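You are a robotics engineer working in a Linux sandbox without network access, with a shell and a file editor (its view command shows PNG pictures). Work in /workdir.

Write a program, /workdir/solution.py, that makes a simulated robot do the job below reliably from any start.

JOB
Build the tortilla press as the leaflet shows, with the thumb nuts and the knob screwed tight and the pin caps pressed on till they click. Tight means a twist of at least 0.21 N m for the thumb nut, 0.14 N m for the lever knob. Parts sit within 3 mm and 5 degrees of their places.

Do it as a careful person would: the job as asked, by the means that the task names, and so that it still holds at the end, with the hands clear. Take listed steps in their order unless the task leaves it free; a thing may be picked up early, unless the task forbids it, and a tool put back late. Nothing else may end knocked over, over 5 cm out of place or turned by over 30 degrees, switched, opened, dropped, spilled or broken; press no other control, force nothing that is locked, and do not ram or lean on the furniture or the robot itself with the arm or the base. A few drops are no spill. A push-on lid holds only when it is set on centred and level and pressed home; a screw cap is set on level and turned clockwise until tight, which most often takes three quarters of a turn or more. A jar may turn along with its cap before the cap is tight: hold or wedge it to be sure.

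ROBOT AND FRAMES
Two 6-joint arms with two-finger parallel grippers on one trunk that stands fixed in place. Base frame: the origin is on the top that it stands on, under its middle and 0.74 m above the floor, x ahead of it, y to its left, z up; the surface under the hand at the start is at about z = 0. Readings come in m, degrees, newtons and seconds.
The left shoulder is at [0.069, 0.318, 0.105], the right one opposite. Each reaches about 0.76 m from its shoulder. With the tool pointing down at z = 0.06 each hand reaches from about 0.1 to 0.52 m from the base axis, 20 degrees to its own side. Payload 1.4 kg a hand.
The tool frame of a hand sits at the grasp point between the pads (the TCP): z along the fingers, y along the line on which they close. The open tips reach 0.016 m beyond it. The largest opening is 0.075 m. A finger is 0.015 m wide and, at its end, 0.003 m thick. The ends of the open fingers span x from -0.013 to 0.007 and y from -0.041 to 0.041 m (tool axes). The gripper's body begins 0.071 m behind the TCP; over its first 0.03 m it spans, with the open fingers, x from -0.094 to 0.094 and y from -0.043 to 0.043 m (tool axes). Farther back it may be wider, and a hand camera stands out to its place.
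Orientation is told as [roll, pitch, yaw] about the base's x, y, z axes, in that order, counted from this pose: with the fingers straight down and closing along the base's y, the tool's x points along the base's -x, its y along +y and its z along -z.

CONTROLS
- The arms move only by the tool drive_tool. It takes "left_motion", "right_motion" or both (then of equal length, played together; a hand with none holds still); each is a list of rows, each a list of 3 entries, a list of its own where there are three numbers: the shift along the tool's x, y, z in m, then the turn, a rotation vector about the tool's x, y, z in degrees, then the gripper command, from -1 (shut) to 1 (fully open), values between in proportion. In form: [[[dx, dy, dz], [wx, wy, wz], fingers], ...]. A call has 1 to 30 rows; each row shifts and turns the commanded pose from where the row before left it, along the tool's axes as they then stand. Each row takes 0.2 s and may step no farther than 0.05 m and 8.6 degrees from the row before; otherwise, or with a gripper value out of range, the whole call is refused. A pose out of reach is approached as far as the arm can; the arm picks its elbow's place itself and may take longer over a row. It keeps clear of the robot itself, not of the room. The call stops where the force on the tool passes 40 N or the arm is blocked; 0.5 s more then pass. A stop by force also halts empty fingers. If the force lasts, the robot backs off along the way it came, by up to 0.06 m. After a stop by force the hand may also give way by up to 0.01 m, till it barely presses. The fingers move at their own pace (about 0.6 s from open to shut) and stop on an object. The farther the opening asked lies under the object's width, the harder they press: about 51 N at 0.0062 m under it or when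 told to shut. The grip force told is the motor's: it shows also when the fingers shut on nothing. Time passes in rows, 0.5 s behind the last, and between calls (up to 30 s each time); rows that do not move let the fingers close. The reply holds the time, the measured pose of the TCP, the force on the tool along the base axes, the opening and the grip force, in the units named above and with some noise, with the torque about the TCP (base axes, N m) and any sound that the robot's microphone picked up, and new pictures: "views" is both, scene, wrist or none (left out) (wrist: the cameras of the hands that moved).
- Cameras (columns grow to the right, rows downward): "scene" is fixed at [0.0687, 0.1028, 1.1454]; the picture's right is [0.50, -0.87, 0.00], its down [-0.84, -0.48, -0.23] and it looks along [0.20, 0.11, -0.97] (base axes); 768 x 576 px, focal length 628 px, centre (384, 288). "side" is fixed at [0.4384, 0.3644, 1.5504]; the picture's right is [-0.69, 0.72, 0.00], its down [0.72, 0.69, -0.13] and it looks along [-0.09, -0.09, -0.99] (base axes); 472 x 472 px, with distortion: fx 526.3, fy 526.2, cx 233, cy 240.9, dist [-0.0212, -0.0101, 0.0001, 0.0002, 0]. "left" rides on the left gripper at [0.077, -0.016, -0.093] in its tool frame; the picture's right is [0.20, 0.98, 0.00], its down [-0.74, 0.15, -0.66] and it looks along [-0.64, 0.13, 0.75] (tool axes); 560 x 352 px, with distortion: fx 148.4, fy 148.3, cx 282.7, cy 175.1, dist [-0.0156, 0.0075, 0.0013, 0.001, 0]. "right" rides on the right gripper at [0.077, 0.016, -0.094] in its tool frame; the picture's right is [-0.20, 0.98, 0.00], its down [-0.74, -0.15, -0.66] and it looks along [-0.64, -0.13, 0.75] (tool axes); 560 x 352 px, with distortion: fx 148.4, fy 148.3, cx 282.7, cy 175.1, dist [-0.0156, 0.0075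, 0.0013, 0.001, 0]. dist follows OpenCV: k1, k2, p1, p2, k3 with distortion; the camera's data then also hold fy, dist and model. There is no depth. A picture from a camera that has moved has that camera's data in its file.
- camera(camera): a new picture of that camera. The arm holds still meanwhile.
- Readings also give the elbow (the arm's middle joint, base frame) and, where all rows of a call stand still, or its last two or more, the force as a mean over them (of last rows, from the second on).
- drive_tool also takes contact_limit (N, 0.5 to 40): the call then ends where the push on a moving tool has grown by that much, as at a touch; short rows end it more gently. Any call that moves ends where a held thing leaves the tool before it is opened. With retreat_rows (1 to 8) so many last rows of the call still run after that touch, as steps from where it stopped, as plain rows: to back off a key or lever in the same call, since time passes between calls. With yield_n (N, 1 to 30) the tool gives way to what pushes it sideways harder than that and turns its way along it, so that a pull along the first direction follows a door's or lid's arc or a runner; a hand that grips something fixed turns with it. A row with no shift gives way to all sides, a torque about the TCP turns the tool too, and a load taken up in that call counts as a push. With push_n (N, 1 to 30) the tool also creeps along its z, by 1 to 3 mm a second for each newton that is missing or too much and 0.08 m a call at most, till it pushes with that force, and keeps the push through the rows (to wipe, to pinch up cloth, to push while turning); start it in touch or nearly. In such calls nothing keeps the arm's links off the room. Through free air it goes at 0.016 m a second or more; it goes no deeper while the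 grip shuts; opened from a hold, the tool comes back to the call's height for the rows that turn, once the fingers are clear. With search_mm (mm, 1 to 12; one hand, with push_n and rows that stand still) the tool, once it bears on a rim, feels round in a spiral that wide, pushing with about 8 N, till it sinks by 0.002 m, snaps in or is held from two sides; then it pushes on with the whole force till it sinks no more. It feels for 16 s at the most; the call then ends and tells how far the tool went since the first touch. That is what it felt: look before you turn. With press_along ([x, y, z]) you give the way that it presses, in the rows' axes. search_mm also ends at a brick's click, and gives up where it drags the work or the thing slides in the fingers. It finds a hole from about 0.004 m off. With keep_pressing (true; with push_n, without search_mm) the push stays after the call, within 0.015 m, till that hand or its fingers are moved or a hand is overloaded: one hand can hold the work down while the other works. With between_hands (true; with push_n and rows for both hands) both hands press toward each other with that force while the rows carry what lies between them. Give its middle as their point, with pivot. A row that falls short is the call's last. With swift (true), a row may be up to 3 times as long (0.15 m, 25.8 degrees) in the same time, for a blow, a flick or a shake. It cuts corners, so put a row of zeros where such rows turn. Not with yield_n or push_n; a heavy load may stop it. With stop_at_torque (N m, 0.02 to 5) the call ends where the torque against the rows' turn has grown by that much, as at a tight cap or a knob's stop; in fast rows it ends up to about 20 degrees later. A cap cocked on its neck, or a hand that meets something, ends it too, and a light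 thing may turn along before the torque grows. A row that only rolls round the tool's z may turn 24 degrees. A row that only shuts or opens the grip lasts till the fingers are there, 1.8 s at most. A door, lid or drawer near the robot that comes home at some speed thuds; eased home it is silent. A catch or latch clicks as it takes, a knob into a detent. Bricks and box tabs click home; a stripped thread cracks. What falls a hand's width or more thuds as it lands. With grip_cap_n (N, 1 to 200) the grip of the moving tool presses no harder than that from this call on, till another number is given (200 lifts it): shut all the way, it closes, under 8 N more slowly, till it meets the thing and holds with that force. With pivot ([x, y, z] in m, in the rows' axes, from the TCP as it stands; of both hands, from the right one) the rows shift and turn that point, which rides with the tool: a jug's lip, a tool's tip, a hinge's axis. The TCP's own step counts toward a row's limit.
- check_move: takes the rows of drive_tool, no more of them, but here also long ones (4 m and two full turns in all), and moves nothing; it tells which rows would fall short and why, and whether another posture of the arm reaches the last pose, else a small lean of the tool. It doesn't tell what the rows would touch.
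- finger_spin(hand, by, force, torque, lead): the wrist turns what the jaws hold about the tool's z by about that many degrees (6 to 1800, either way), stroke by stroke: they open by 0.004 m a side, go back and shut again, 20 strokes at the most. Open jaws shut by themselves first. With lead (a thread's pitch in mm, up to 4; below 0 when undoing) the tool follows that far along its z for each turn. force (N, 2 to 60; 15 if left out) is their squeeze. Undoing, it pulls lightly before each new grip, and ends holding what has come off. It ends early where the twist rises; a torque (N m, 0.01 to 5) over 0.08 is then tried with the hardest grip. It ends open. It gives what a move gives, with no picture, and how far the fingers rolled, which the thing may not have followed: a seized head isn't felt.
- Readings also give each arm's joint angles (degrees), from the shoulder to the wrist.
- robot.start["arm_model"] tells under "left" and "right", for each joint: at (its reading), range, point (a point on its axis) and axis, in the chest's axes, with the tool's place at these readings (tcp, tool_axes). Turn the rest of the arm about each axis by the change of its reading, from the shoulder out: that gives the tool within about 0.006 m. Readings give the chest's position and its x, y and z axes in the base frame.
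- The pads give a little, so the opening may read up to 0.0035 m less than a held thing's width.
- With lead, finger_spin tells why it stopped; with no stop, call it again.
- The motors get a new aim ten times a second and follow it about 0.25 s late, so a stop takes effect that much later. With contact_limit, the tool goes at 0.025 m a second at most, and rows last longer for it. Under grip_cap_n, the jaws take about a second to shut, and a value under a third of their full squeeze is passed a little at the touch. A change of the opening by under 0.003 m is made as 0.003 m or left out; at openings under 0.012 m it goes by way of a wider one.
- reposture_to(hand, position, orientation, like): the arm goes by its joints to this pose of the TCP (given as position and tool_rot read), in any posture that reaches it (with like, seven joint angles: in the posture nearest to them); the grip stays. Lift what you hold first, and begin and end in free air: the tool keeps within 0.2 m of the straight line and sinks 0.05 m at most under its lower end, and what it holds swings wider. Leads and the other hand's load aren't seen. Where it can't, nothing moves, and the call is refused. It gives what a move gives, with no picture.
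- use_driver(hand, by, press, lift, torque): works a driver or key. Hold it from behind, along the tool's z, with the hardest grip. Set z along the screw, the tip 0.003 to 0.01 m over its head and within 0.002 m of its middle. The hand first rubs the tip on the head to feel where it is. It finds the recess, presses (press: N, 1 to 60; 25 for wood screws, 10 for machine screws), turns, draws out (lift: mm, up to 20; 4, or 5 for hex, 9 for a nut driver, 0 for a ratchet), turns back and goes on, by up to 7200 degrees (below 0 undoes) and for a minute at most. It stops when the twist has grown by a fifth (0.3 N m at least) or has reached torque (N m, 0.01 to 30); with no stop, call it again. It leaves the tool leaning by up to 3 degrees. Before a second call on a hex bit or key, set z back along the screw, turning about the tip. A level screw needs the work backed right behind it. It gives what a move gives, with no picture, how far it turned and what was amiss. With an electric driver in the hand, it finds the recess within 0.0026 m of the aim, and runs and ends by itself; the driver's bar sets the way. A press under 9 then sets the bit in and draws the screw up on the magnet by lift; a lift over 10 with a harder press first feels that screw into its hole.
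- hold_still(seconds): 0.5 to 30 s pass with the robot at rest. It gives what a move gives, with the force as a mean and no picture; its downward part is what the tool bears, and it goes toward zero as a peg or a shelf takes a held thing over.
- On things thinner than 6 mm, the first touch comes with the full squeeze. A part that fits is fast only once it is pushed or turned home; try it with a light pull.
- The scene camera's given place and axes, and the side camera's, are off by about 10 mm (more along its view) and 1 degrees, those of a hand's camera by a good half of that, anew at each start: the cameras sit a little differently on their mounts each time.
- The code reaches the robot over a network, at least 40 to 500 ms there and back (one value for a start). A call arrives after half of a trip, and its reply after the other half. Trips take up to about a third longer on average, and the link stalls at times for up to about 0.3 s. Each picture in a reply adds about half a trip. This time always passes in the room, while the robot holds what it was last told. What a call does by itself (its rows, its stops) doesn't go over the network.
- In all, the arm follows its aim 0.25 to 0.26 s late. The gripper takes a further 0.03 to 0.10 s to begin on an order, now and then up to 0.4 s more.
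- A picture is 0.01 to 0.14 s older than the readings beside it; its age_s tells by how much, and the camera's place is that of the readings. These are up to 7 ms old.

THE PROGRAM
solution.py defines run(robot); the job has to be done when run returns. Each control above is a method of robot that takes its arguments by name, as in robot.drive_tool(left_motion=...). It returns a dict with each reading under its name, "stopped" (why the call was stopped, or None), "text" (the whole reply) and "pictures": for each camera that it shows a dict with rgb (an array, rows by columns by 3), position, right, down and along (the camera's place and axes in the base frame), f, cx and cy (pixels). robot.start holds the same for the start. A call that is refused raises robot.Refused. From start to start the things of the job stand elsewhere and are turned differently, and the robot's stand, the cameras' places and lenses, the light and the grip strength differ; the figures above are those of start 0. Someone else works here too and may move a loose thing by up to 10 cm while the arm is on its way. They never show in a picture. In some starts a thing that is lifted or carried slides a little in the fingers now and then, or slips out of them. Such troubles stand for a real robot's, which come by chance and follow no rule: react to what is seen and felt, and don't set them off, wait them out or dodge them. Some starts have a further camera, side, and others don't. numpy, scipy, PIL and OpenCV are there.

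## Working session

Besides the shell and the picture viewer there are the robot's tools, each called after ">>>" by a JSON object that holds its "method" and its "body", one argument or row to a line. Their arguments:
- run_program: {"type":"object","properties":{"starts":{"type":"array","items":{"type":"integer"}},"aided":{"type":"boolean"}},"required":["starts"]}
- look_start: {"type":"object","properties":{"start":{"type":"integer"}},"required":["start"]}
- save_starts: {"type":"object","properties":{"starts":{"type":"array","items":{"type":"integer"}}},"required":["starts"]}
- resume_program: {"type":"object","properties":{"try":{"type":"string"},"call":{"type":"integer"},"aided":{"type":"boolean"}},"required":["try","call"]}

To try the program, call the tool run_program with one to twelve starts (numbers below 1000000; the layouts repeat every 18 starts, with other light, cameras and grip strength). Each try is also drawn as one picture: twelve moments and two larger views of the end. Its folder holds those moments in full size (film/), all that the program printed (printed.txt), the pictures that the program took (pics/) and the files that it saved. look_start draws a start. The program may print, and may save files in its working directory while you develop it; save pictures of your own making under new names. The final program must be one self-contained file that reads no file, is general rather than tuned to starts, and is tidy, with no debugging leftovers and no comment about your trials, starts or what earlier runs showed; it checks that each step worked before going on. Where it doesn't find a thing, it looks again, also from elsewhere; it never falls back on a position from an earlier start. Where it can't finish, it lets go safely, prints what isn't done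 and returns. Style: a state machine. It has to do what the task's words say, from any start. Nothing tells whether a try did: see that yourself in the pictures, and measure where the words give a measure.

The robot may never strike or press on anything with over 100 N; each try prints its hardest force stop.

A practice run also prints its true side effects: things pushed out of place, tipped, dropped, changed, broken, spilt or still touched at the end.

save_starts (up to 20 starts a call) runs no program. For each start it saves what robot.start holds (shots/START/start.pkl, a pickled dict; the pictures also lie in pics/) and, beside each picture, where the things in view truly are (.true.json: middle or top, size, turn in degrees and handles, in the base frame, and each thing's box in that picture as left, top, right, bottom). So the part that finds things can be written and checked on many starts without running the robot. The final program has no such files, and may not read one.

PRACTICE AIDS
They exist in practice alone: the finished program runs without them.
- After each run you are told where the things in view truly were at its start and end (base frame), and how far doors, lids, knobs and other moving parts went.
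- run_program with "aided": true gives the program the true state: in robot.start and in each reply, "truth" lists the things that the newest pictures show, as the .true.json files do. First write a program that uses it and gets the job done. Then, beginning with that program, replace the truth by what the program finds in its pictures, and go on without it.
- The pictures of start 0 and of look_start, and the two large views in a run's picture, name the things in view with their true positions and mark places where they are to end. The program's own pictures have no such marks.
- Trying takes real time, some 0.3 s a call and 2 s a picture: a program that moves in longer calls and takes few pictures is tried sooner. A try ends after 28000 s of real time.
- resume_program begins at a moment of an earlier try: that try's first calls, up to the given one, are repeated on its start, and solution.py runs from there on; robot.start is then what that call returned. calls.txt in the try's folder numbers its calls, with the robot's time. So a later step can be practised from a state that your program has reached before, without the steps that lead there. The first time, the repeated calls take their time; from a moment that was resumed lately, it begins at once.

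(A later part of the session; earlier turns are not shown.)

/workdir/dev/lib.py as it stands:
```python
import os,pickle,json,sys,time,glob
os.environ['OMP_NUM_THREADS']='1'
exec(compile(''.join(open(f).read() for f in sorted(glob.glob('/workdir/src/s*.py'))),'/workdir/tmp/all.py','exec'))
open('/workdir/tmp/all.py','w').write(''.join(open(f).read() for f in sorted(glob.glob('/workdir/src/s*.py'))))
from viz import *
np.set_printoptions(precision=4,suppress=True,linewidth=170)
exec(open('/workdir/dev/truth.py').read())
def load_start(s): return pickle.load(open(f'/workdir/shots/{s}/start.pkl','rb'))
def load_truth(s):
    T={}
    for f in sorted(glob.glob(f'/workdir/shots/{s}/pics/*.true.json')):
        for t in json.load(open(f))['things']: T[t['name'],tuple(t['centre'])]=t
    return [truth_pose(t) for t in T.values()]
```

```bash
cd /workdir; cat src/s09*
```

```text
# ---------------------------------------------------------------------------------------------
# Finding the parts
# ---------------------------------------------------------------------------------------------

# A sighting counts when its likeness in colour plus twice its edge score reaches the bar.
Guise = namedtuple("Guise", "count paint lying yaws bar")
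GUISES = {
    "base": Guise(1, "wood", shift(), range(-90, 90, 10), 2.0),
    "plate": Guise(1, "wood", shift(), range(0, 360, 10), 1.85),
    "leaflet": Guise(1, "print", turn(1, 30), range(-42, 43, 7), 1.9),
    "lever": Guise(1, "wood", shift(), range(0, 180, 5), 1.85),
    "hinge": Guise(1, "light", shift(), range(0, 180, 9), 1.85),
    "fork": Guise(1, "dark", shift(), range(0, 180, 9), 1.7),
    "rest": Guise(1, "wood", shift(), range(0, 180, 10), 1.6),
    "pad": Guise(1, "light", shift(), range(0, 180, 15), 2.0),
    "knob": Guise(1, "red", shift(), range(0, 360, 360), 1.9),
    "nut": Guise(4, "brass", shift(), range(0, 360, 360), 1.8),
    "pin": Guise(2, "dark", at(z=11.2), range(0, 360, 12), 1.35),
    "cap": Guise(2, "red", at(z=11.1), range(-60, 90, 60), 1.4),
}
RIVALS = (("base", "plate"), ("leaflet",), ("lever", "hinge", "fork", "rest", "pad"), ("knob", "nut", "pin", "cap"))
GROOVES = [end @ at(x, 29) for end in TWICE for x in (-30, 30)]
TWO_ENDED, PROVEN = ("base", "plate", "lever", "cap"), 4.0
RING, MATCH = 32, 0.5
SWIVEL = np.eye(6)[0]
OVERLOOK, DRAWN_UP = np.array([0, 0, -5, 85, 0, 0]), np.array([0, -22, -8, 78, 0, 0])
TOUR = ((0, 90), (45, -100), (-40, 0), (15, 0), (-55, 100), (0, -100), (60, 90), (-55, -100))


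@cache
def probes(kind):
    """Points inside a part as it lies, and two rings round it: on the table and at its top."""
    shape, lying = SHAPES[kind], GUISES[kind].lying
    points = np.random.default_rng(0).uniform(shape.low, shape.high, (4000, 3))
    inner = np.any([(points @ normals.T < offsets - 1 * MM).all(1) for normals, offsets, *_ in shape.solids], 0)
    body = apply(lying, shape.points)
    hull = cv2.convexHull(body[:, :2].astype(np.float32), clockwise=False)[:, 0]
    sides = np.roll(hull, -1, 0) - hull
    ends = np.cumsum(norm(sides))
    stations = np.linspace(0, ends[-1], RING, endpoint=False)
    i = np.searchsorted(ends, stations)
    along = unit(sides[i])
    rim = hull[i] + sides[i] - along * (ends[i] - stations)[:, None]
    rim += along[:, ::-1] * (1, -1) * (0.005 + 0.04 * shape.radius)
    return np.vstack([ring(rim, 0), ring(rim, body[:, 2].max()), apply(lying, points[inner][:48])])


@cache
def marks(kind):
    """The edges of a part that would lie elsewhere if it were turned end for end."""
    shape = copy.copy(SHAPES[kind])
    odd = cKDTree(apply(TWICE[1], shape.points)).query(shape.points)[0] > 2 * MM
    shape.samples = [np.vstack(shape.samples)[odd]]
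    return shape.done()


def marks_proof(picture, kind, T, hidden):
    """How much better a part's marks meet the picture's edges at T than turned end for end."""
    fits = [refine(picture, marks(kind), U, spread(0.3, 0.1), hidden, np.zeros(6)) for U in T @ TWICE]
    return sum(sign * (fit.score - 0.22) * fit.size for sign, fit in zip((1, -1), fits) if fit)


def mouth_proof(picture, kind, T, hidden):
    """Whether a cap's end that faces the camera has a hole in it, or none, as it should at T."""
    facing = unit(inv(T)[:3, 3])[1]
    face = np.vstack([disc(radius, corners=16) for radius in (6.8, 8, 1.2, 2.5, 3.8)])
    points = apply(T, ring(face, np.sign(facing) * CAP_HALF, "y") * MM)
    if abs(facing) < 0.5 or norm(T[:3, 3]) > 0.3 or hidden(points).any() or not picture.cells(points)[0].all():
        return 0.0
    values, plane = picture.rgb[picture.cells(points)][:, 0], np.c_[face, np.ones(len(face))]
    misses = values - plane @ np.linalg.lstsq(plane[:32], values[:32], rcond=None)[0]
    rim, middle = (np.sqrt(np.mean(some ** 2)) for some in (misses[:32], misses[32:]))
    return np.sign(facing) * np.clip(6 * (middle / (rim + 0.5) - 1.9), -5, 5) * (rim < 5)


def largest_first(thing):
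    return thing.kind == "leaflet", -thing.shape.radius


def stands(spots):
    """Poses on the table from rows of x, y and yaw."""
    poses = turn(2, spots[:, 2])
    poses[:, :2, 3] = spots[:, :2]
    return poses


def onto_table(camera, points):
    """Where the lines of sight through points meet the table, all in the camera's frame."""
    fall = np.maximum(-points @ camera[2, :3], 0.1 * norm(points))
    return points * (camera[2, 3] / fall)[..., None]


def resemblance(picture, kind, cells, free):
    """From a part's probes: the share of it in free view, and how much that looks like the part."""
    free = free * (cells[0] > 0)
    paint, table = (picture.paints[name][cells] * free for name in (GUISES[kind].paint, "table"))
    shown = free[..., 2 * RING:].mean(-1)
    painted = (paint + free - table)[..., 2 * RING:].mean(-1) / np.maximum(shown, 0.01) - 1
    other = free - paint if kind == "leaflet" else np.maximum(table, 0.4 * (free - paint))
    clear = np.maximum(other[..., :RING], other[..., RING:2 * RING])
    known = np.maximum(np.minimum(free[..., :RING], free[..., RING:2 * RING]), clear)
    return shown, np.maximum(painted, 0) * (clear + 0.5 * (1 - known)).mean(-1)


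class Search:
    """Looks through one picture for parts of the right colour and outline with table round them."""

    def __init__(self, picture, camera, hidden):
        self.picture, self.into, self.eye = picture, inv(camera), camera[:3, 3]
        columns, rows = (np.arange(2, size, 4) for size in picture.size)
        self.rays = picture.rays(grid(rows, columns)[:, ::-1])
        covered = hidden(onto_table(camera, self.rays)).reshape(len(rows), -1).astype(np.uint8)
        self.free = 1 - cv2.resize(cv2.dilate(covered, np.ones((2, 2))), tuple(picture.size))

    def match(self, kind, poses, in_view):
        """Scores for poses on the table; they fade where less than the share in_view is shown."""
        scores = []
        for some in np.array_split(poses, 1 + len(poses) // 1000):
            cells = self.picture.cells(apply(self.into @ some, probes(kind)))
            shown, likeness = resemblance(self.picture, kind, cells, self.free[cells])
            scores.append(likeness * ramp(shown, in_view - 0.3, in_view))
        return np.concatenate(scores)

    def candidates(self, kind, count, walls, in_view):
        """The likeliest poses on the table for a kind of part."""
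        shape, guise = SHAPES[kind], GUISES[kind]
        breadth = np.median(shape.high - shape.low)
        step, centre = np.clip(breadth / 5, 0.004, 0.02), probes(kind)[2 * RING:].mean(0)
        places = grid(np.arange(-0.02, walls[0] + 0.02, step), np.arange(-walls[2], walls[1], step), centre[2:])
        far, cells = norm(places - self.eye), self.picture.cells(apply(self.into, places))
        painted = cv2.dilate(self.picture.paints[guise.paint], np.ones((5, 5)))[cells] > 0.5
        places = places[painted & (self.picture.paints["table"][cells] < 0.6) & (self.free[cells] > 0) & (cells[0] > 0)
                        & (self.eye[2] > 0.4 * far) & (self.picture.focal[0] * breadth > 8 * far)]
        spots = np.c_[np.repeat(places[:, :2], len(guise.yaws), 0), np.tile(guise.yaws, len(places))]
        spots[:, :2] -= apply(turn(2, spots[:, 2]), centre)[:, :2]
        scores = self.match(kind, stands(spots), in_view)
        found = []
        while len(found) < count and len(spots) and scores.max() > 0.6 * MATCH:
            spot = spots[scores.argmax()]
            scores[norm(spots[:, :2] - spot[:2]) < max(0.6 * shape.radius, 0.016)] = 0
            for share in (0.5, 0.25):
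                near = spot + grid(*[range(-2, 3)] * 3) * share * (step, step, guise.yaws.step % 360)
                values = self.match(kind, stands(near), in_view)
                spot = near[values > values.max() - 0.01].mean(0)
            found.append(stands(spot[None])[0])
        return found


class Finder(Rig):
    """Keeps track of which things are found and which are missing."""

    def __init__(self, robot):
        super().__init__(robot)
        self.missing = [Thing(self.belief, kind) for kind, guise in GUISES.items() for _ in range(guise.count)]
        self.fixed_cameras = {name: Frame(self.belief, None, Picture(data).stated_pose, spread((10, 10, 15), 1))
                              for name, data in robot.start["pictures"].items() if name not in SIDES}

    def forget(self, thing):
        self.things.remove(thing)
        self.missing.append(thing)

    def doubt(self, viewer, thing):
        """How far, across the line of sight, a thing may lie from where a camera expects it."""
        T, _, covariance = self.belief.relation(viewer, thing)
        sight = unit(inv(T)[:3, 3] - thing.shape.middle)
        A = (np.eye(3) - np.outer(sight, sight)) @ adjoint(pose(None, -thing.shape.middle))[:3]
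        return np.sqrt(np.trace(A @ covariance @ A.T))

    def recheck(self, picture, viewer, thing, leeway=None):
        """Measures a thing that lies on the table; forgets it if it plainly is not there."""
        hidden, guise = self.screen(viewer, [thing]), GUISES[thing.kind]

        def probe(T):
            points = apply(T @ inv(guise.lying), probes(thing.kind))
            return picture.cells(points), ~hidden(onto_table(viewer.pose, points))

        T = inv(viewer.pose) @ thing.pose
        doubt = self.doubt(viewer, thing) / thing.shape.radius
        (rows, columns), free = probe(T)
        shown = (free & (rows > 0))[2 * RING:]
        if doubt > 0.6 + 0.006 / thing.shape.radius or (shown.mean() < 0.15 and thing.kind != "base"):
            return None
        fit = self.observe(picture, viewer, thing, leeway,
                           lambda U: doubt < 0.2 or resemblance(picture, thing.kind, *probe(U))[1] > 0.3)
        sight = viewer.pose[:3, 3] - thing.centre
        pixels = picture.focal[0] * np.median(thing.shape.high - thing.shape.low) / norm(sight)
        if doubt < 0.3 and pixels > 8 and not (fit and 1.3 + 2 * fit.score > guise.bar):
            bare = (picture.paints["table"][rows, columns][2 * RING:] * shown).mean() > 0.55
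            if bare or (shown.mean() > 0.85 and norm(sight) < 0.25 and unit(sight)[2] > 0.7):
                self.forget(thing)
                return None
        if fit:
            thing.seen_close |= norm(sight) < 0.3 and shown.mean() > 0.6
            self.tell_ends(picture, viewer, thing)
        return fit

    def tell_ends(self, picture, viewer, thing):
        """Weighs the marks that tell one end of a thing from the other; turns it round if they say so."""
        if thing.kind in TWO_ENDED and thing.proof < 5 * PROVEN:
            T, hidden = inv(viewer.pose) @ thing.pose, self.screen(viewer, [thing])
            thing.proof += (mouth_proof if thing.kind == "cap" else marks_proof)(picture, thing.kind, T, hidden)
            if thing.proof < -1:
                thing.rebase(TWICE[1])
                thing.proof = -thing.proof

    def crowded(self, thing, viewer):
        """Whether a thing would lie in another, or could be one of its kind that is known already."""
        points = apply(thing.pose @ inv(GUISES[thing.kind].lying), probes(thing.kind)[2 * RING:])
        for other in self.things:
            if (shape_distance(other.shape, apply(inv(other.pose), points)) < 0).mean() > 0.2:
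                return True
            if other.kind == thing.kind and norm(other.centre - thing.centre) < 0.015 + 2.5 * self.doubt(viewer, other):
                return True
        return False

    def try_place(self, picture, viewer, thing, stand):
        """Sets a missing thing where the search puts it, and gives its fit there."""
        guise = GUISES[thing.kind]
        thing.put(None, stand @ guise.lying, spread(0.01, 0.01))
        thing.blur(thing.looseness((60, 60, 0.15), (0.05, 0.05, 0.45 * guise.yaws.step)))
        if self.crowded(thing, viewer):
            return None
        T, _, prior = self.belief.relation(viewer, thing)
        sight = unit(inv(T)[:3, 3] - thing.shape.middle)
        located = np.pad(np.eye(3) - np.outer(sight, sight), (0, 3)) / (0.002 + 0.045 * thing.shape.radius) ** 2
        fit = fit_shape(picture, thing.shape, T, np.linalg.inv(np.linalg.inv(prior) + located), self.screen(viewer))
        return fit if fit and fit.score > GOOD_FIT and fit.size > 15 else None

    def offers(self, picture, viewer, search, kind, leniency):
        """Places where a missing kind of part seems to lie, as (merit, kind, stand)."""
        wanted, in_view = [thing for thing in self.missing if thing.kind == kind], 0.9 - leniency
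        places = search.candidates(kind, len(wanted) + 2, self.walls, in_view) if wanted else []
        if wanted and kind == "pin":
            places += [t.pose @ groove for t in self.things if t.kind == "rest" for groove in GROOVES]
        for stand in places:
            score = search.match(kind, stand[None], in_view)[0]
            fit = score > MATCH and self.try_place(picture, viewer, wanted[0], stand)
            if fit and score + 2 * fit.score > GUISES[kind].bar - leniency:
                yield score + 2 * fit.score - GUISES[kind].bar, kind, stand

    def scan(self, picture, viewer, leniency=0.0):
        """Checks the known things in a picture, and looks through it for the missing ones."""
        for thing in sorted(self.things, key=largest_first):
            if thing.parent is None:
                self.recheck(picture, viewer, thing, self.leeway(thing) if thing.kind == "cap" else None)
        search = Search(picture, viewer.pose, self.screen(viewer))
        self.note_table(picture, viewer, search)
        for kinds in RIVALS:
            offers = [offer for kind in kinds for offer in self.offers(picture, viewer, search, kind, leniency)]
            for _, kind, stand in sorted(offers, key=lambda offer: -offer[0]):
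                thing = next((thing for thing in self.missing if thing.kind == kind), None)
                fit = thing and self.try_place(picture, viewer, thing, stand)
                if fit:
                    self.belief.absorb(viewer, thing, fit)
                    self.missing.remove(thing)
                    self.things.append(thing)
                    thing.proof, thing.seen_close = 0.0, False
                    self.tell_ends(picture, viewer, thing)
            if offers:
                search = Search(picture, viewer.pose, self.screen(viewer))

    def note_table(self, picture, viewer, search):
        """Walls may stand at the table's edges: widens the free room to the table that is surely there."""
        table = cv2.erode(((picture.paints["table"] > 0.7) & (search.free > 0)).astype(np.uint8), np.ones((5, 5)))
        rays = search.rays[table[2::4, 2::4].ravel() > 0]
        rays = rays[-rays @ viewer.pose[2, :3] > 0.35 * norm(rays)]
        if len(rays) > 50:
            J = viewer.jacobian()
            errors = 2 * np.linalg.cholesky(J @ self.belief.covariance @ J.T).T
            reaches = [np.sort(apply(camera, onto_table(camera, rays)) @ WALL_WAYS.T, 0)[-8]
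                       for camera in viewer.pose @ twist(np.vstack([errors, -errors]))]
            self.walls = np.maximum(self.walls, np.min(reaches, 0))

    def look(self, arm, *wanted, others=0):
        """Measures the wanted things, and some others in view; tells whether it saw the first."""
        picture = self.wrist_picture(arm)
        into = inv(arm.camera.pose)
        points = {t: apply(into, t.centre) for t in self.things if t not in wanted and t.parent is None}
        shown = [t for t, point in points.items() if picture.shows(point, picture.project(point))]
        shown.sort(key=lambda t: norm(points[t]) - 1.5 * t.shape.radius)
        fits = {}
        for thing in sorted({*wanted, *shown[:others]}, key=largest_first):
            if thing is arm.held and thing.kind == "pin":
                continue  # It swings in the fingers along this camera's line of sight.
            measure = self.recheck if thing.parent is None else self.observe
            fits[thing] = measure(picture, arm.camera, thing, self.leeway(thing) if thing in wanted else None)
        return fits.get(wanted[0]) is not None

    def scan_with(self, camera, leniency=0.0):
        """Scans a new picture from a hand, or from a fixed camera given by name."""
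        if camera in self.arms:
            self.scan(self.wrist_picture(camera), camera.camera, leniency)
        else:
            self.scan(self.picture(camera), self.fixed_cameras[camera], leniency)

    def parking(self, arm):
        """A posture drawn up and swung as far out of the way as the walls allow."""
        qs = DRAWN_UP + np.outer((80, 60, 40, 20, 10, 0, -15), SWIVEL) * arm.side
        gaps = Space(arm, FULL_OPENING, [], self.walls).clearance(qs)
        return qs[np.minimum(gaps, 0.02).argmax()]

    def park(self, arm):
        q = self.parking(arm)
        if np.abs(arm.q - q).max() > 8:
            self.travel(arm, q)

    def view(self, arm, thing, avoid=()):
        """Brings a hand's camera near a thing, away from the places to avoid; tells whether it could."""
        yaw, lean, back, aside = grid(np.arange(0, 360, 20), (20, 0, -20, -40), (0, 0.03, 0.07), (0.03, 0, -0.04)).T
        poses = shift(*thing.centre) @ turn(2, yaw) @ turn(1, lean) @ DOWN
        poses = poses @ twist(np.outer(aside, np.r_[X, 0, 0, 0]) - np.outer(back + 0.07 + thing.shape.radius / 2, np.r_[Z, 0, 0, 0]))
        qs, eyes = arm.solve(poses), (poses @ arm.camera.local)[:, :3, 3]
        sights = unit(eyes - thing.centre)
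        costs = norm(qs - arm.q) / 150 + back / 0.05 + np.abs(aside) / 0.06 + 3 * np.abs(sights[:, 2] - 0.8)
        if thing.kind == "cap":
            costs -= 5 * np.abs(sights @ thing.pose[:3, 1])
        for eye in avoid:
            costs += 3 * ramp(norm(eyes - eye), 0.15, 0)
        good, space = np.flatnonzero(arm.slack(qs) > 4), self.space(arm, FULL_OPENING)
        good = good[np.minimum(space.clearance(qs[good]), space.zone_gap(qs[good])) > 0.025]
        if len(good):
            self.travel(arm, qs[good[costs[good].argmin()]], FULL_OPENING)
        return len(good) > 0

    def watch(self, arm, thing, base, postures=()):
        """Brings a hand's camera to where it best tells how a part stands to the base.

        It keeps clear of the other arm, also in further postures. Tells whether it found a place.
        """
        how, other, count = HANDLING[thing.kind], self.other(arm), 8000
        point, random = apply(thing.pose, how.keys[0]), np.random.default_rng(int(self.reply["t"]))
        yaw, lean, tilt, far = random.uniform((0, -70, -30, 0.07), (360, 30, 30, 0.24), (count, 4)).T
        poses = turn(2, yaw) @ turn(1, lean) @ turn(0, tilt) @ DOWN
        sights = unit(np.c_[random.uniform((-0.9, -0.7), (0.9, 0.1), (count, 2)), np.ones(count)]) * far[:, None]
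        poses[:, :3, 3] = point - (poses[:, :3, :3] @ apply(arm.camera.local, sights)[..., None])[..., 0]
        qs = arm.solve(poses)
        qs = qs[arm.slack(qs) > 4][:400]
        space, balls = self.space(arm, FULL_OPENING), [other.balls(q, FULL_OPENING / 2) for q in (other.q, *postures)]
        space.other = tuple(map(np.concatenate, zip(*balls)))
        qs = qs[np.minimum(space.clearance(qs), space.zone_gap(qs)) > 0.025][:60]
        priors = {thing: thing.looseness(3, 3), base: base.looseness(3, 1)}
        assemblies = {thing: ([thing], thing.shape), base: self.assembly(base)}

        def vagueness(q):
            total = 0.0
            with arm.supposing(q):
                for each, (members, shape) in assemblies.items():
                    T = inv(arm.camera.pose) @ each.pose
                    chosen = arm.lens.outline(shape, T, self.screen(arm.camera, members), gap=4)[0]
                    motion = arm.lens.sensitivity(shape, T, chosen)
                    after = np.linalg.inv(np.linalg.inv(priors[each]) + motion.T @ motion / (1 + len(chosen) / 100))
                    for key in how.keys:
                        A = adjoint(inv(thing.pose @ shift(*key)) @ each.pose)[:3] * how.weights[:, None]
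                        total += np.trace(A @ after @ A.T)
            return total

        for q in sorted(qs, key=vagueness)[:3]:
            if self.space(arm, FULL_OPENING).route(arm.q, q) is not None:
                self.travel(arm, q, FULL_OPENING)
                return True
        return False

    def tour(self, wanted):
        """Looks over the table from ever more places, and ever less strictly, while wanted() holds."""
        for leniency in (0.0, 0.15, 0.3):
            for swivel, roll in TOUR:
                for name in self.fixed_cameras:
                    if wanted():
                        self.scan_with(name, leniency)
                for arm in self.arms:
                    q = OVERLOOK + arm.side * np.array([swivel, 0, 0, 0, 0, roll])
                    if wanted() and self.space(arm, FULL_OPENING).clearance(q[None])[0] > ROOMY:
                        self.travel(arm, q, FULL_OPENING)
                        self.scan_with(arm, leniency)

    def seek(self, kind, wanted):
        """Looks for the missing things of a kind where they were last, then all over the table."""
        for thing in [thing for thing in self.missing if thing.kind == kind and thing.seen_close]:
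            for arm in self.nearest_arms(thing):
                if wanted():
                    self.park(self.other(arm))
                    if self.view(arm, thing):
                        self.scan_with(arm)
        if wanted():
            for arm in self.arms:
                self.park(arm)
        self.tour(wanted)

    def inspect(self, thing, arms):
        """Looks at a thing from close by until it is measured and its ends are told apart."""
        eyes = []
        for arm in [arm for arm in arms for _ in range(2)]:
            if thing not in self.things or thing.seen_close and (thing.kind not in TWO_ENDED or thing.proof > PROVEN):
                return
            self.park(self.other(arm))
            if self.view(arm, thing, eyes):
                eyes.append(arm.camera.pose[:3, 3])
                self.scan_with(arm)

    def nearest_arms(self, thing):
        return sorted(self.arms, key=lambda arm: norm(arm.mount[:3, 3] - thing.centre))
```

```bash
cd /workdir; grep -n "FOOT_ZONE\|STAND" -A4 src/s02* | head -50; cat dev/hook.py dev/x16.py dev/last.py dev/build.sh dev/sum.sh dev/ed.py; cat dev/t_plan.py dev/t_chk4.py
```

```text
252:STAND = draw_stand().done()
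253-# The room round an arm's foot, in its mount, that the robot keeps its hands out of.
254:FOOT_ZONE = Shape(20).prism(oblong(-45, 45, -106, 106), -79, -38).lathe([(68, -38), (68, 25)], (6, 0)).done()
255-
256-# The lines of the two fingers that a hand's camera sees, with y counted outward from the pad.
257-FINGER_LINES = {
258-    "carrier": ([(5.8, 2.8, 15.8), (6.35, 7.35, -12.3), (5.85, 23.3, -49), (5.1, 24.2, -68)],

# ======================= development hook =======================
import os,sys,pickle,time,glob
np.set_printoptions(precision=2,suppress=True,linewidth=200)
_LOG=open('log.txt','w') if 'runs' in os.getcwd() else sys.stdout
DEV=dict(calls=0,pic=0,last=None,im=None,t=0)
def L(*a):
    print(f"[{DEV['calls']} {DEV['t']:.0f}s]",*a,file=_LOG); _LOG.flush()
def mmdeg(T): d=untwist(T); return np.r_[d[:3]/MM,d[3:]/DEG]
_call=Rig.call
def call(self,control,**kw):
    DEV['calls']+=1
    r=_call(self,control,**kw); DEV['t']=r['t']
    if control!='camera':
        s=control
        for a in self.arms:
            if a.name+'_motion' in kw or kw.get('hand')==a.name:
                s+=f" {a.name[0]} n={len(kw.get(a.name+'_motion',[]))} p={a.hand.pose[:3,3]/MM} lag={(a.as_read(a.q)[:3,3]-a.as_read(a.aim-(a.command(a.q)-a.q))[:3,3])/MM} dq={a.q-a.aim} F={r[a.name+'_wrist_force']} M={r[a.name+'_wrist_torque']} w={a.width/MM:.1f}/{r[a.name+'_finger_force']}"
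                with open('joints.txt','a') as f: print(a.name,len(kw.get(a.name+'_motion',[])),-sum(f[2][2] for f in a.joints.load)/9.81,int(a.aim_known),*a.q,*a.aim,*r[a.name+'_wrist_force'],*r[a.name+'_wrist_torque'],file=f)
        extra=[l for l in r['text'].split('\n') if not l.startswith(('left_','right_','left joints allow','right joints allow','t:','chest','stops so far'))]
        L(s,{k:v for k,v in kw.items() if 'motion' not in k and control!='reposture_to'} or '',r['stopped'] or '',' | '.join(extra)[:300])
    return r
Rig.call=call
_picture=Rig.picture
def picture(self,camera):
    DEV['calls']+=1; r=self.robot.camera(camera=camera); p=Picture(r['pictures'][camera])
    with open(f"view{DEV['calls']:04d}.pkl",'wb') as f: pickle.dump(dict(camera=camera,data={k:v for k,v in r['pictures'][camera].items() if k!='rgb'},truth=r.get('truth'),arms={a.name:(a.q,a.width,a.camera.pose,a.hand.pose,a.held and self.things.index(a.held)) for a in self.arms},things=[(t.kind,t.pose,t.parent is not None) for t in self.things]),f)
    DEV['truth']=r.get('truth')
    for a in self.arms:
        if a.name==camera:
            seat=inv(a.as_read(a.q))@p.stated_pose; d=mmdeg(DEV.setdefault(camera,seat)@inv(seat))
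            L('picture',camera)
    return p
Rig.picture=picture
def _flush():
    if DEV['im'] is not None: cv2.imwrite(DEV['name'],DEV['im'][...,::-1],[cv2.IMWRITE_JPEG_QUALITY,88])
_observe=Rig.observe
_fit_shape=fit_shape
def fit_shape(*a):
    f=_fit_shape(*a); DEV.setdefault('fits',[]).append(f); DEV['args']=a; return f
def observe(self,picture,viewer,thing,*a,**k):
    before=inv(viewer.pose)@thing.pose; t0=time.process_time(); DEV['fits']=[]
    fit=_observe(self,picture,viewer,thing,*a,**k); raw=fit or DEV['fits'][0]; _,shape,_,_,hidden=DEV['args']
    T=inv(viewer.pose)@thing.pose
    if DEV['last'] is not picture:
        DEV['last']=picture; DEV['im']=cv2.resize(picture.rgb,None,fx=2,fy=2,interpolation=cv2.INTER_CUBIC); DEV['name']=f"ov{DEV['calls']:04d}_{picture.size[0]}.jpg"
    U=T if fit or not raw else before@twist(raw.offset)
    i,_=picture.outline(shape,U,hidden,gap=2)
    for u in picture.project(apply(U,shape.rounded(i,inv(U)[:3,3]))): cv2.circle(DEV['im'],(int((u[0]*2+.5)*8),int((u[1]*2+.5)*8)),5,(0,255,0) if fit else (255,0,255),-1,cv2.LINE_AA,3)
    _flush()
    P=self.belief.relation(viewer,thing)[2]
    L('   see',thing.kind,('OK' if fit is DEV['fits'][0] else 'MOVED') if fit else 'NO',' '.join(f'{r.score:.2f}/{r.size:.0f}' if r else '-' for r in DEV['fits']),'d',mmdeg(inv(before)@U).round(1),'sd',np.sqrt(np.diag(P))/np.r_[[MM]*3,[DEG]*3],f'{time.process_time()-t0:.2f}s')
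    return fit
Rig.observe=observe
def _aided_things(rig,leaflet=None):
    for t in rig.robot.start['truth']:
        k,T=truth_pose(t)
        if k!='leaflet': add_thing(rig,k,T)
    if leaflet: add_thing(rig,'leaflet',shift(*leaflet[:2])@turn(2,leaflet[2])@shift(-0.0965)@turn(1,27),8)
def add_thing(rig,k,T,mm=2):
    th=Thing(rig.belief,k,T,spread(0.01,0.01)); th.blur(th.looseness((mm,mm,0.15),(0.05,0.05,mm*0.6))); rig.things.append(th); return th
def truth_report(rig,*kinds):
    for t in rig.reply.get('truth',[]):
        k,T=truth_pose(t)
        if k in kinds: L('TRUTH',{a:b for a,b in t.items() if a not in('box',)})
class _P(pickle.Pickler):
    def persistent_id(self,o):
        if o is DEV.get('robot'): return 'robot'
        if isinstance(o,type) and globals().get(o.__name__) is o and o.__module__==__name__: return 'class:'+o.__name__
        return None
class _U(pickle.Unpickler):
    def persistent_load(self,i): return DEV['robot'] if i=='robot' else globals()[i[6:]]
def checkpoint(obj,rig,tag=''):
    rig.call('hold_still',seconds=0.5); DEV['robot']=rig.robot; keep=rig.reply; rig.reply={k:v for k,v in keep.items() if k!='pictures'}
    with open(f"cp{DEV['calls']:04d}_{DEV['t']:.2f}.pkl",'wb') as f: _P(f).dump((DEV['calls'],obj))
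    rig.reply=keep; L('CHECKPOINT',tag)
def restore(robot):
    if robot.start['t']<0.5: return None
    DEV['robot']=robot; start=os.getcwd().split('_')[-1]
    files=sorted(f for f in glob.glob(f"/workdir/runs/*_{start}/cp*.pkl") if abs(float(f.split('_')[-1][:-4])-robot.start['t'])<0.011)
    DEV['calls'],obj=_U(open(files[-1],'rb')).load(); [setattr(a.joints,'load',[]) for a in obj.arms if not isinstance(a.joints.load,list)]; L('restored',files[-1]); return obj
_drive=Rig.drive
def drive(self,plans,**o):
    q0={a:(a.q.copy(),a.aim.copy()) for a in plans}
    st=_drive(self,plans,**o)
    if st and 'torque' not in st:
        for a,p in plans.items():
            L('PLAN from',q0[a][0].round(1),'now',a.q.round(1)); [L('  row',i+1,x[0].round(1),(a.as_read(x[0])[:3,3]/MM).round(0)) for i,x in enumerate(p[:30])]
    return st
Rig.drive=drive
_forget=Finder.forget
def forget(self,t): L('FORGET',t.kind,t.centre/MM); _forget(self,t)
Finder.forget=forget
_scan=Finder.scan
def scan(self,*a,**k):
    before=list(self.missing); t0=time.process_time(); _scan(self,*a,**k)
    L('SCAN found',[(t.kind,(t.centre[:2]/MM).round().tolist()) for t in self.things if t in before],'missing',[t.kind for t in self.missing],f'{time.process_time()-t0:.1f}s')
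Finder.scan=scan
# whole job with checkpoints at each tick_off / survey end
STOP_AFTER=int(os.environ.get('X',99))
def _wrap(name):
    f=getattr(Job,name)
    def g(self):
        L('STATE',name,self.step.name); t0=time.process_time()
        try: r=f(self)
        except Trouble as e: L('TROUBLE',e); raise
        if name=='choose': m=self.move; L('MOVE',m.arm.name,round(m.cost,2),'relay' if m.is_relay else '',m.thing.centre/MM,'way',m.way,'grip',mmdeg(m.grip).round(0),f'{time.process_time()-t0:.1f}s')
        if name in('tick_off','survey') or (name=='fit' and self.step.kind in SCREWED): checkpoint(self,self,f'{name} done={self.done}')
        if name=='tick_off' and self.done>=LAST: return None
        return r
    setattr(Job,name,g)
for _n in 'survey tick_off choose fetch set_down fit tighten press review recover finish give_up'.split(): _wrap(_n)
_watch=Finder.watch
def watch(self,arm,*a):
    t0=time.process_time(); r=_watch(self,arm,*a); L('WATCH',arm.name,r,(inv(self.base.pose)@arm.camera.pose)[:3,3]/MM,f'{time.process_time()-t0:.1f}s'); return r
Finder.watch=watch
def run(robot):
    job=restore(robot)
    if job is None: job=Job(robot); state=job.survey
    else:
        if type(job) is Hands:
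            job.__class__=Job; job.fitted={'base':job.loose('base')[0]}; job.done=job.attempts=job.snaps=0
            for t in job.things:
                if t.kind=='cap':
                    if t.pose[1,1]<0: t.rebase(TWICE[1])
                    t.proof=5
        for a in job.arms:
            if not hasattr(a,'lens'): a.lens=job.picture(a.name)
        state=job.next_step
    try: job.run(state)
    except Exception:
        import traceback; traceback.print_exc(file=_LOG); _LOG.flush(); raise
LAST=4
LEAFLET=[s for s in LEAFLET if s.kind!="nut"]
#!/bin/bash
# usage: build.sh [dev files...]  -> solution.py = src + hook + dev files ; no args = final
cd /workdir
cat src/s*.py > solution.py
if [ $# -gt 0 ]; then cat dev/truth.py dev/hook.py >> solution.py; for f in "$@"; do cat dev/$f >> solution.py; done; fi
python -m py_compile solution.py && wc -l solution.py
#!/bin/bash
# sum.sh RUN [start] : one-screen digest of a run's logs
for d in /workdir/runs/$1_start${2:-*}; do echo "== $d $(tail -1 $d/log.txt | cut -d' ' -f1,2)"
grep -a "STATE \(tick\|recover\|press\|give\|fini\)\|MOVE \|SHORT\|LEFT\|TROUBLE\|STROKE\|FORGET\|Error\|stopped in\|out of reach\|heard\|thud" $d/log.txt | python3 -c "
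import sys,re
o=''
for l in sys.stdin:
    c=l.split()[0][1:]; b=l.split('] ',1)[-1].strip(); w=b.split()
    if w[0]=='MOVE': o+=f' {c}:{w[1][0].upper()}{w[2]}'+('~' if 'relay' in b else '')
    elif w[0]=='SHORT': o+=f' s{float(w[1]):.1f}/{float(w[3]):.1f}'
    elif w[0]=='LEFT': o+=f' L{float(w[2]):.1f}'+('' if w[1]=='True' else '?')
    elif w[0]=='STROKE': o+='' if w[3]=='None' else f' T{w[2]}'
    elif b.startswith('STATE tick'): o+=' ['+b[15:]+']\n'*0
    elif w[0]=='STATE': o+=' '+w[1].upper()
    elif w[0] in('TROUBLE','FORGET'): o+=f'\n  {c} {b[:110]}\n   '
    elif 'torque' in b and 'stopped in' in b: pass
    elif 'heard' in b: o+=' ('+re.search(r'heard: [^|]*',b)[0][7:].strip()+')'
    else: o+=f'\n  {c} '+(re.search(r'(stopped in|(left|right) hand out of reach).*',b) or re.search('.*',b))[0][:150].replace('approached as far as the arm can','')+'\n   '
print(o.replace('\n   \n','\n'))"
done
def sub(f,a,b,n=1):
    f='/workdir/src/'+[x for x in __import__('os').listdir('/workdir/src') if x.startswith(f)][0] if not f.startswith('/') else f
    s=open(f).read(); assert s.count(a)>=1,(f,a); assert n==0 or s.count(a)==1,('many',f,a); open(f,'w').write(s.replace(a,b))
from t_s2 import *
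def world(s):
    rig=Hands(Fake(load_start(s))); truth=load_truth(s); b=[T for k,T in truth if k=='base'][0]
    truth.append(('leaflet',shift(b[0,3]+0.175,b[1,3])@turn(1,30)))
    for k,T in truth:
        t=next((t for t in rig.missing if t.kind==k),None)
        if t: rig.missing.remove(t); t.put(None,T,spread(1,1)); rig.things.append(t)
    rig.walls=np.array([b[0,3]+0.35,b[1,3]+0.68,0.68-b[1,3]]); return rig
def lean(T): return np.degrees(np.arccos(-T[2,2]))
if __name__=='__main__':
  for s in map(int,sys.argv[1:]):
    rig=world(s); fitted={'base':next(t for t in rig.things if t.kind=='base')}; out=[]; t0=time.time()
    for st in LEAFLET:
        T=fitted[st.anchor].pose@st.seat; loose=[t for t in rig.things if t.kind==st.kind and t not in fitted.values()]
        pin=fitted[st.name[:-3]+'pin'] if st.kind=='cap' else None; o=st.kind+':'
        try:
            for n in range(3):
                m=rig.plan_move(loose,T,pin); m.thing.local=m.place; o+=f"{'~' if m.is_relay else ''}{m.arm.name[0].upper()}{m.cost:.1f}"+('/' if m.way[2]<0.999 else '')
                if not m.is_relay: break
            th=m.thing; th.local=T
        except Trouble: o+='FAIL'; th=loose[0]; th.local=T
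        fitted[st.name]=th
        if st.kind in SCREWED:
            try: p=rig.plan_strokes(th,T); o+=f"({p.arm.name[0]}{p.sweep}@{lean(p.grip):.0f})"
            except Trouble: o+='(NOTURN)'
        out.append(o)
    print(s,f'{time.time()-t0:.0f}s',*out,flush=True)
from t_chk import *
from scipy.optimize import least_squares
nf=len(FINGER_BALLS)*2; grp=np.array([0]*nf+[1]*24+[2]*4+[3]+[4]*3)
C=[];lab=[]
for name,qs,row,why in D:
    a=arms[name]; b=a.hand_balls(0.075)
    def cs(q):
        c=apply(a.mount@chain(q)[-1],b[:,:3])*(1,a.side,1); return np.c_[c,b[:,3]]/MM
    if row is None: C+= [cs(qs[-1])]; lab+=[0]
    elif 'body' in why and row>0: C+=[(cs(qs[row])+cs(qs[row-1]))/2]; lab+=[1]
C=np.array(C); lab=np.array(lab)
near=np.abs(C[:,:,1]).min(1)>110
C=C[near]; lab=lab[near]; print(len(C),lab.sum())
def box(c,mid,half,rnd=0):
    x,y,z=np.moveaxis(np.abs(c-mid)-half+(rnd,rnd,0),-1,0); flat=np.hypot(np.maximum(x,0),np.maximum(y,0))+np.minimum(np.maximum(x,y),0)-rnd
    return np.hypot(np.maximum(flat,0),np.maximum(z,0))+np.minimum(np.maximum(flat,z),0)
def G(p):
    c=C[...,:3]; m=np.r_[0,p[9:12],p[11]][grp]
    a=box(c,(p[0],300,(p[3]+p[4])/2),np.array([p[1],p[2],(p[4]-p[3])/2])); b=box(c,(p[5],300,(p[7]+p[8])/2),np.array([p[6],p[6],(p[8]-p[7])/2]),p[6])
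    return np.minimum(a,b)-C[...,3]-m,a<b
def res(p):
    g=G(p)[0].min(1); return np.r_[np.where(lab==1,g,np.minimum(g,0)),0.02*(p-p0)]
p0=np.array([60,45,110,27,75,60,70,30,130,0,0,0.])
r=least_squares(res,p0,loss='soft_l1',f_scale=3); print(r.x.round()); g,w=G(r.x); j=g.argmin(1); g=g.min(1)
for k,n in enumerate('finger palm motor cam stalk'.split()):
  for isbox in (1,0):
    m=(grp[j]==k)&(w[np.arange(len(j)),j]==isbox)
    if (m&(lab==1)).any(): print(n,'box' if isbox else 'cyl',(m&(lab==1)).sum(),np.percentile(g[m&(lab==1)],[0,10,50,90,100]).round(),'free',np.sort(g[m&(lab==0)])[:4].round())
grep=[l for l in open('/workdir/runs/033_start1/log.txt') if 'row 15' in l[:30] or 'row 14' in l[:30]]
print(grep[:2])
a=arms['right']
for l in grep[:2]:
  q=np.array(l.split('[')[2].split(']')[0].split(),float)
  for w in (0.042,0.075):
    b=a.hand_balls(w); C=np.c_[apply(a.mount@chain(q)[-1],b[:,:3])*(1,-1,1),b[:,3]][None]/MM; print(w,G(r.x)[0].min())
```

```bash
cd /workdir/dev; export OMP_NUM_THREADS=1; cat t_chk.py t_pl4.py; cat t_s2.py | head -40; python - <<'E'
import pickle,glob
for f in glob.glob('/workdir/runs/032*/chk.pkl')[:1]:
    D=pickle.load(open(f,'rb')); 
    for d in D[:200:30]: print([x for x in d if isinstance(x,str)])
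E
sed -n 225,252p ../src/s02*
```

```text
from t_s2 import *
import re
rig=Hands(Fake(load_start(4))); arms={a.name:a for a in rig.arms}
D=[]
for s in (4,13):
    for name,qs,text in pickle.load(open(f'/workdir/runs/032_start{s}/chk.pkl','rb')):
        m=re.search(r'\(row (\d+): ([^;]*);',text); D.append((name,qs,int(m[1])-1 if m else None,m[2] if m else text[:30]))
if __name__=='__main__':
  from collections import Counter
  print(Counter(d[3] for d in D))
  names=['trunk','post','head','boxR','cylR','boxL','cylL']; nf=len(FINGER_BALLS)*2; groups=['finger']*nf+['palm']*24+['motor']*4+['cam']+['stalk']*3
  def gaps(name,q):
    a=arms[name]; b=a.hand_balls(0.05); c=apply(a.mount@chain(q)[-1],b[:,:3]); G=[]
    for box in STAND.boxes:
        sh=copy.copy(STAND); sh.boxes=[box]; G.append(shape_distance(sh,c)-b[:,3])
    G=np.array(G); i,j=np.unravel_index(G.argmin(),G.shape); return G[i,j]/MM,names[i][:-1] if i>2 else names[i],groups[j]
  print(len(STAND.boxes)); R={}
  for name,qs,row,why in D:
    if row is None: g,s,b=gaps(name,qs[-1]); R.setdefault(('free',s,b),[]).append(g)
    elif 'body' in why and row>0: g,s,b=gaps(name,qs[row]); R.setdefault(('hit',s,b),[]).append(g)
  for k in sorted(R): print(k,len(R[k]),np.percentile(R[k],[0,10,50,90,100]).round())
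from t_plan import *
for s,kind in ((0,'hinge'),(15,'hinge'),(2,'hinge'),(1,'pad'),(5,'pad')):
    rig=world(s); th=next(t for t in rig.things if t.kind==kind); a=rig.nearest_arms(th)[0]
    fams={'ears':((0,0,33),0,0.0374,2),'ear+':((0,16.8,36),90,0.0276,2),'ear-':((0,-16.8,36),90,0.0276,2),'thin+':((0,16.8,36),0,0.004,2),'thin-':((0,-16.8,36),0,0.004,2)} if kind=='hinge' else {f'x{x}':((x,0,11),0,0.028,10) for x in (-28,0,28)}
    print('==',s,kind)
    for name,(p,yaw,w,depth) in fams.items():
      sp=rig.room(a,w+WIDE,[th])
      for y2 in (0,180):
        out=[]
        for ln in range(-60,61,10):
            G=th.pose@pinch(p,[ln],depth,yaw+y2)[0].pose; best=None
            for way in (Z,-G[:3,2]):
                qs=a.solve(raised(G,np.array([0,0.017,0.035]),way)); sl=a.slack(qs).min()
                if sl>-3:
                    c=(min(sl,sp.clearance(qs).min()/MM),sl,sp.clearance(qs).min()/MM,sp.zone_gap(qs).min()/MM)
                    if best is None or c>best: best=c
            if best and best[0]>-6: out.append(f"{ln}:{best[1]:.0f}/{best[2]:.0f}/{best[3]:.0f}")
        if out: print('  ',name,y2,*out)
from lib import *
class Fake:
    def __init__(s,st): s.start=st
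    def camera(s,camera): return s.cur
def report(rig,truth,tag,t0,verbose=True):
    out=[]; used=set()
    b=[t for t in rig.things if t.kind=='base']; tb=[t for k,t in truth if k=='base'][0]
    for t in rig.things:
        if t.kind=='leaflet': out.append(f"leaflet@{((t.centre-tb[:3,3])/MM).round()[:2].astype(int).tolist()},{heading(t.pose):.0f},{np.degrees(np.arctan2(t.pose[0,2],t.pose[2,2])):.0f}"); continue
        d,i=min((norm(apply(T,t.shape.middle)-t.centre) if k==t.kind else 9,i) for i,(k,T) in enumerate(truth))
        per=180 if t.kind in('hinge','fork','pad','rest') else 360
        e=(heading(t.pose)-heading(truth[i][1])+per/2)%per-per/2 if t.kind not in('nut','knob') else 0
        if d>0.045 or i in used: out.append(f'FALSE {t.kind}@{(t.centre[:2]/MM).round()}')
        elif abs(e)>12 or (verbose and t.kind in TWO_ENDED): out.append(f"{t.kind}:{e:.0f}/p{t.proof:.0f}")
        used.add(i)
    print(tag,f'{time.time()-t0:.0f}s','missing',' '.join(t.kind for t in rig.missing),'|',*out,'walls',(rig.walls/MM).round().astype(int).tolist(),'base y',round(tb[1,3]/MM),flush=True)
def see(rig,c,r):
    rig.robot.cur=r
    if c in SIDES: a=rig.arms[c=='right']; p=rig.wrist_picture(a); v=a.camera
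    else: p=rig.picture(c); v=rig.fixed_cameras[c]
    rig.scan(p,v); return p,v
def draw(rig,p,v,k=1):
    im=cv2.resize(p.rgb[...,::-1],None,fx=k,fy=k,interpolation=cv2.INTER_CUBIC)
    for t in rig.things:
        U=inv(v.pose)@t.pose; i,_=p.outline(t.shape,U,rig.screen(v,[t]),gap=2)
        for u in p.project(apply(U,t.shape.points[i])): cv2.circle(im,(int((u[0]+.5)*k),int((u[1]+.5)*k)),0,(0,255,0),-1)
        c=apply(U,t.shape.middle); u=p.project(c)
        if p.shows(c,u): cv2.putText(im,t.kind,(int(u[0]*k)+6,int(u[1]*k)-6),0,0.4,(0,255,255),1)
    w=rig.walls; line=np.vstack([np.linspace(a,b,200) for a,b in(((0,w[1],0),(w[0],w[1],0)),((w[0],w[1],0),(w[0],-w[2],0)),((w[0],-w[2],0),(0,-w[2],0)))]); c=apply(inv(v.pose),line); u=p.project(c)
    for x in u[p.shows(c,u)]: cv2.circle(im,(int(x[0]*k),int(x[1]*k)),1,(0,0,255),-1)
    return im
if __name__=='__main__':
  ims=[]
  for s in map(int,sys.argv[1:]):
    st=load_start(s); rig=Finder(Fake(st)); truth=load_truth(s); t0=time.time()
    for c in('scene','side','left','right'):
        if c in st['pictures']:
            p,v=see(rig,c,st)
            if c=='scene': ps=p
    report(rig,truth,s,t0); cv2.imwrite(f'/workdir/tmp/s{s}.png',draw(rig,ps,rig.fixed_cameras['scene']))
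['left', "left hand would fall short: row 19, 20, 21, 22, 23, 24, 25, 26, 27, 28, 29, 30 (row 19: the arm would meet the robot's body; short by 0.004 m and 0.0 degrees; no clear posture reaches the last pose from here)"]
['left', "left hand would fall short: row 29, 30 (row 29: the arm would meet the robot's body; short by 0.003 m and 0.0 degrees; no clear posture reaches the last pose from here; it does with the tool turned by [-13.0, 1.0, -7.0] degrees about the base axes)"]
['left', 'every row is in reach']
['left', "left hand would fall short: row 24, 25, 26, 27, 28, 29, 30 (row 24: the arm would meet the robot's body; short by 0.005 m and 0.0 degrees; no clear posture reaches the last pose from here)"]
['left', "left hand would fall short: row 25, 26, 27, 28, 29, 30 (row 25: the arm would meet the robot's body; short by 0.004 m and 0.0 degrees; no clear posture reaches the last pose from here; it does with the tool turned by [-1.0, 11.0, -11.0] degrees about the base axes)"]
['left', "left hand would fall short: row 9, 10, 11, 12, 13, 14, 15, 16, 17, 18, 19, 20, 21, 22, 23, 24, 25, 26, 27, 28, 29, 30 (row 9: the arm would meet the robot's body; short by 0.005 m and 0.0 degrees; no clear posture reaches the last pose from here)"]
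['left', "left hand would fall short: row 29, 30 (row 29: the arm would meet the robot's body; short by 0.007 m and 0.0 degrees; no clear posture reaches the last pose from here; it does with the tool turned by [-11.0, 10.0, -1.0] degrees about the base axes)"]
    return Shape(4).prism(oblong(0, 3, -211, 211), 0, 305)


def draw_stand():
    """The robot's fixed parts in the base frame."""
    shape = Shape(20).lathe([(52, 0), (52, 115)]).lathe([(25, 115), (25, 400)], (-8, 0))
    shape.prism(oblong(-120, 20, -60, 60), 400, 700)
    for y in (-300, 300):
        shape.prism(oblong(22, 98, y - 103, y + 103), 27, 66)
        shape.lathe([(45, 0), (45, 110)], (60, y))
    return shape


SHAPES = {
    "base": draw_base().done(),
    "fork": draw_bracket(73, FORK_STUD_Y, FORK_HOLE_Z).done(),
    "hinge": draw_bracket(83.9, HINGE_STUD_Y, HINGE_HOLE_Z).done(),
    "plate": draw_plate().done(),
    "lever": draw_lever().done(),
    "pad": draw_pad().done(),
    "nut": draw_nut().done(),
    "knob": draw_knob().done(),
    "pin": draw_pin().done(),
    "cap": draw_cap().done(),
    "rest": draw_rest().done(),
    "leaflet": draw_leaflet().done(),
}
STAND = draw_stand().done()
```

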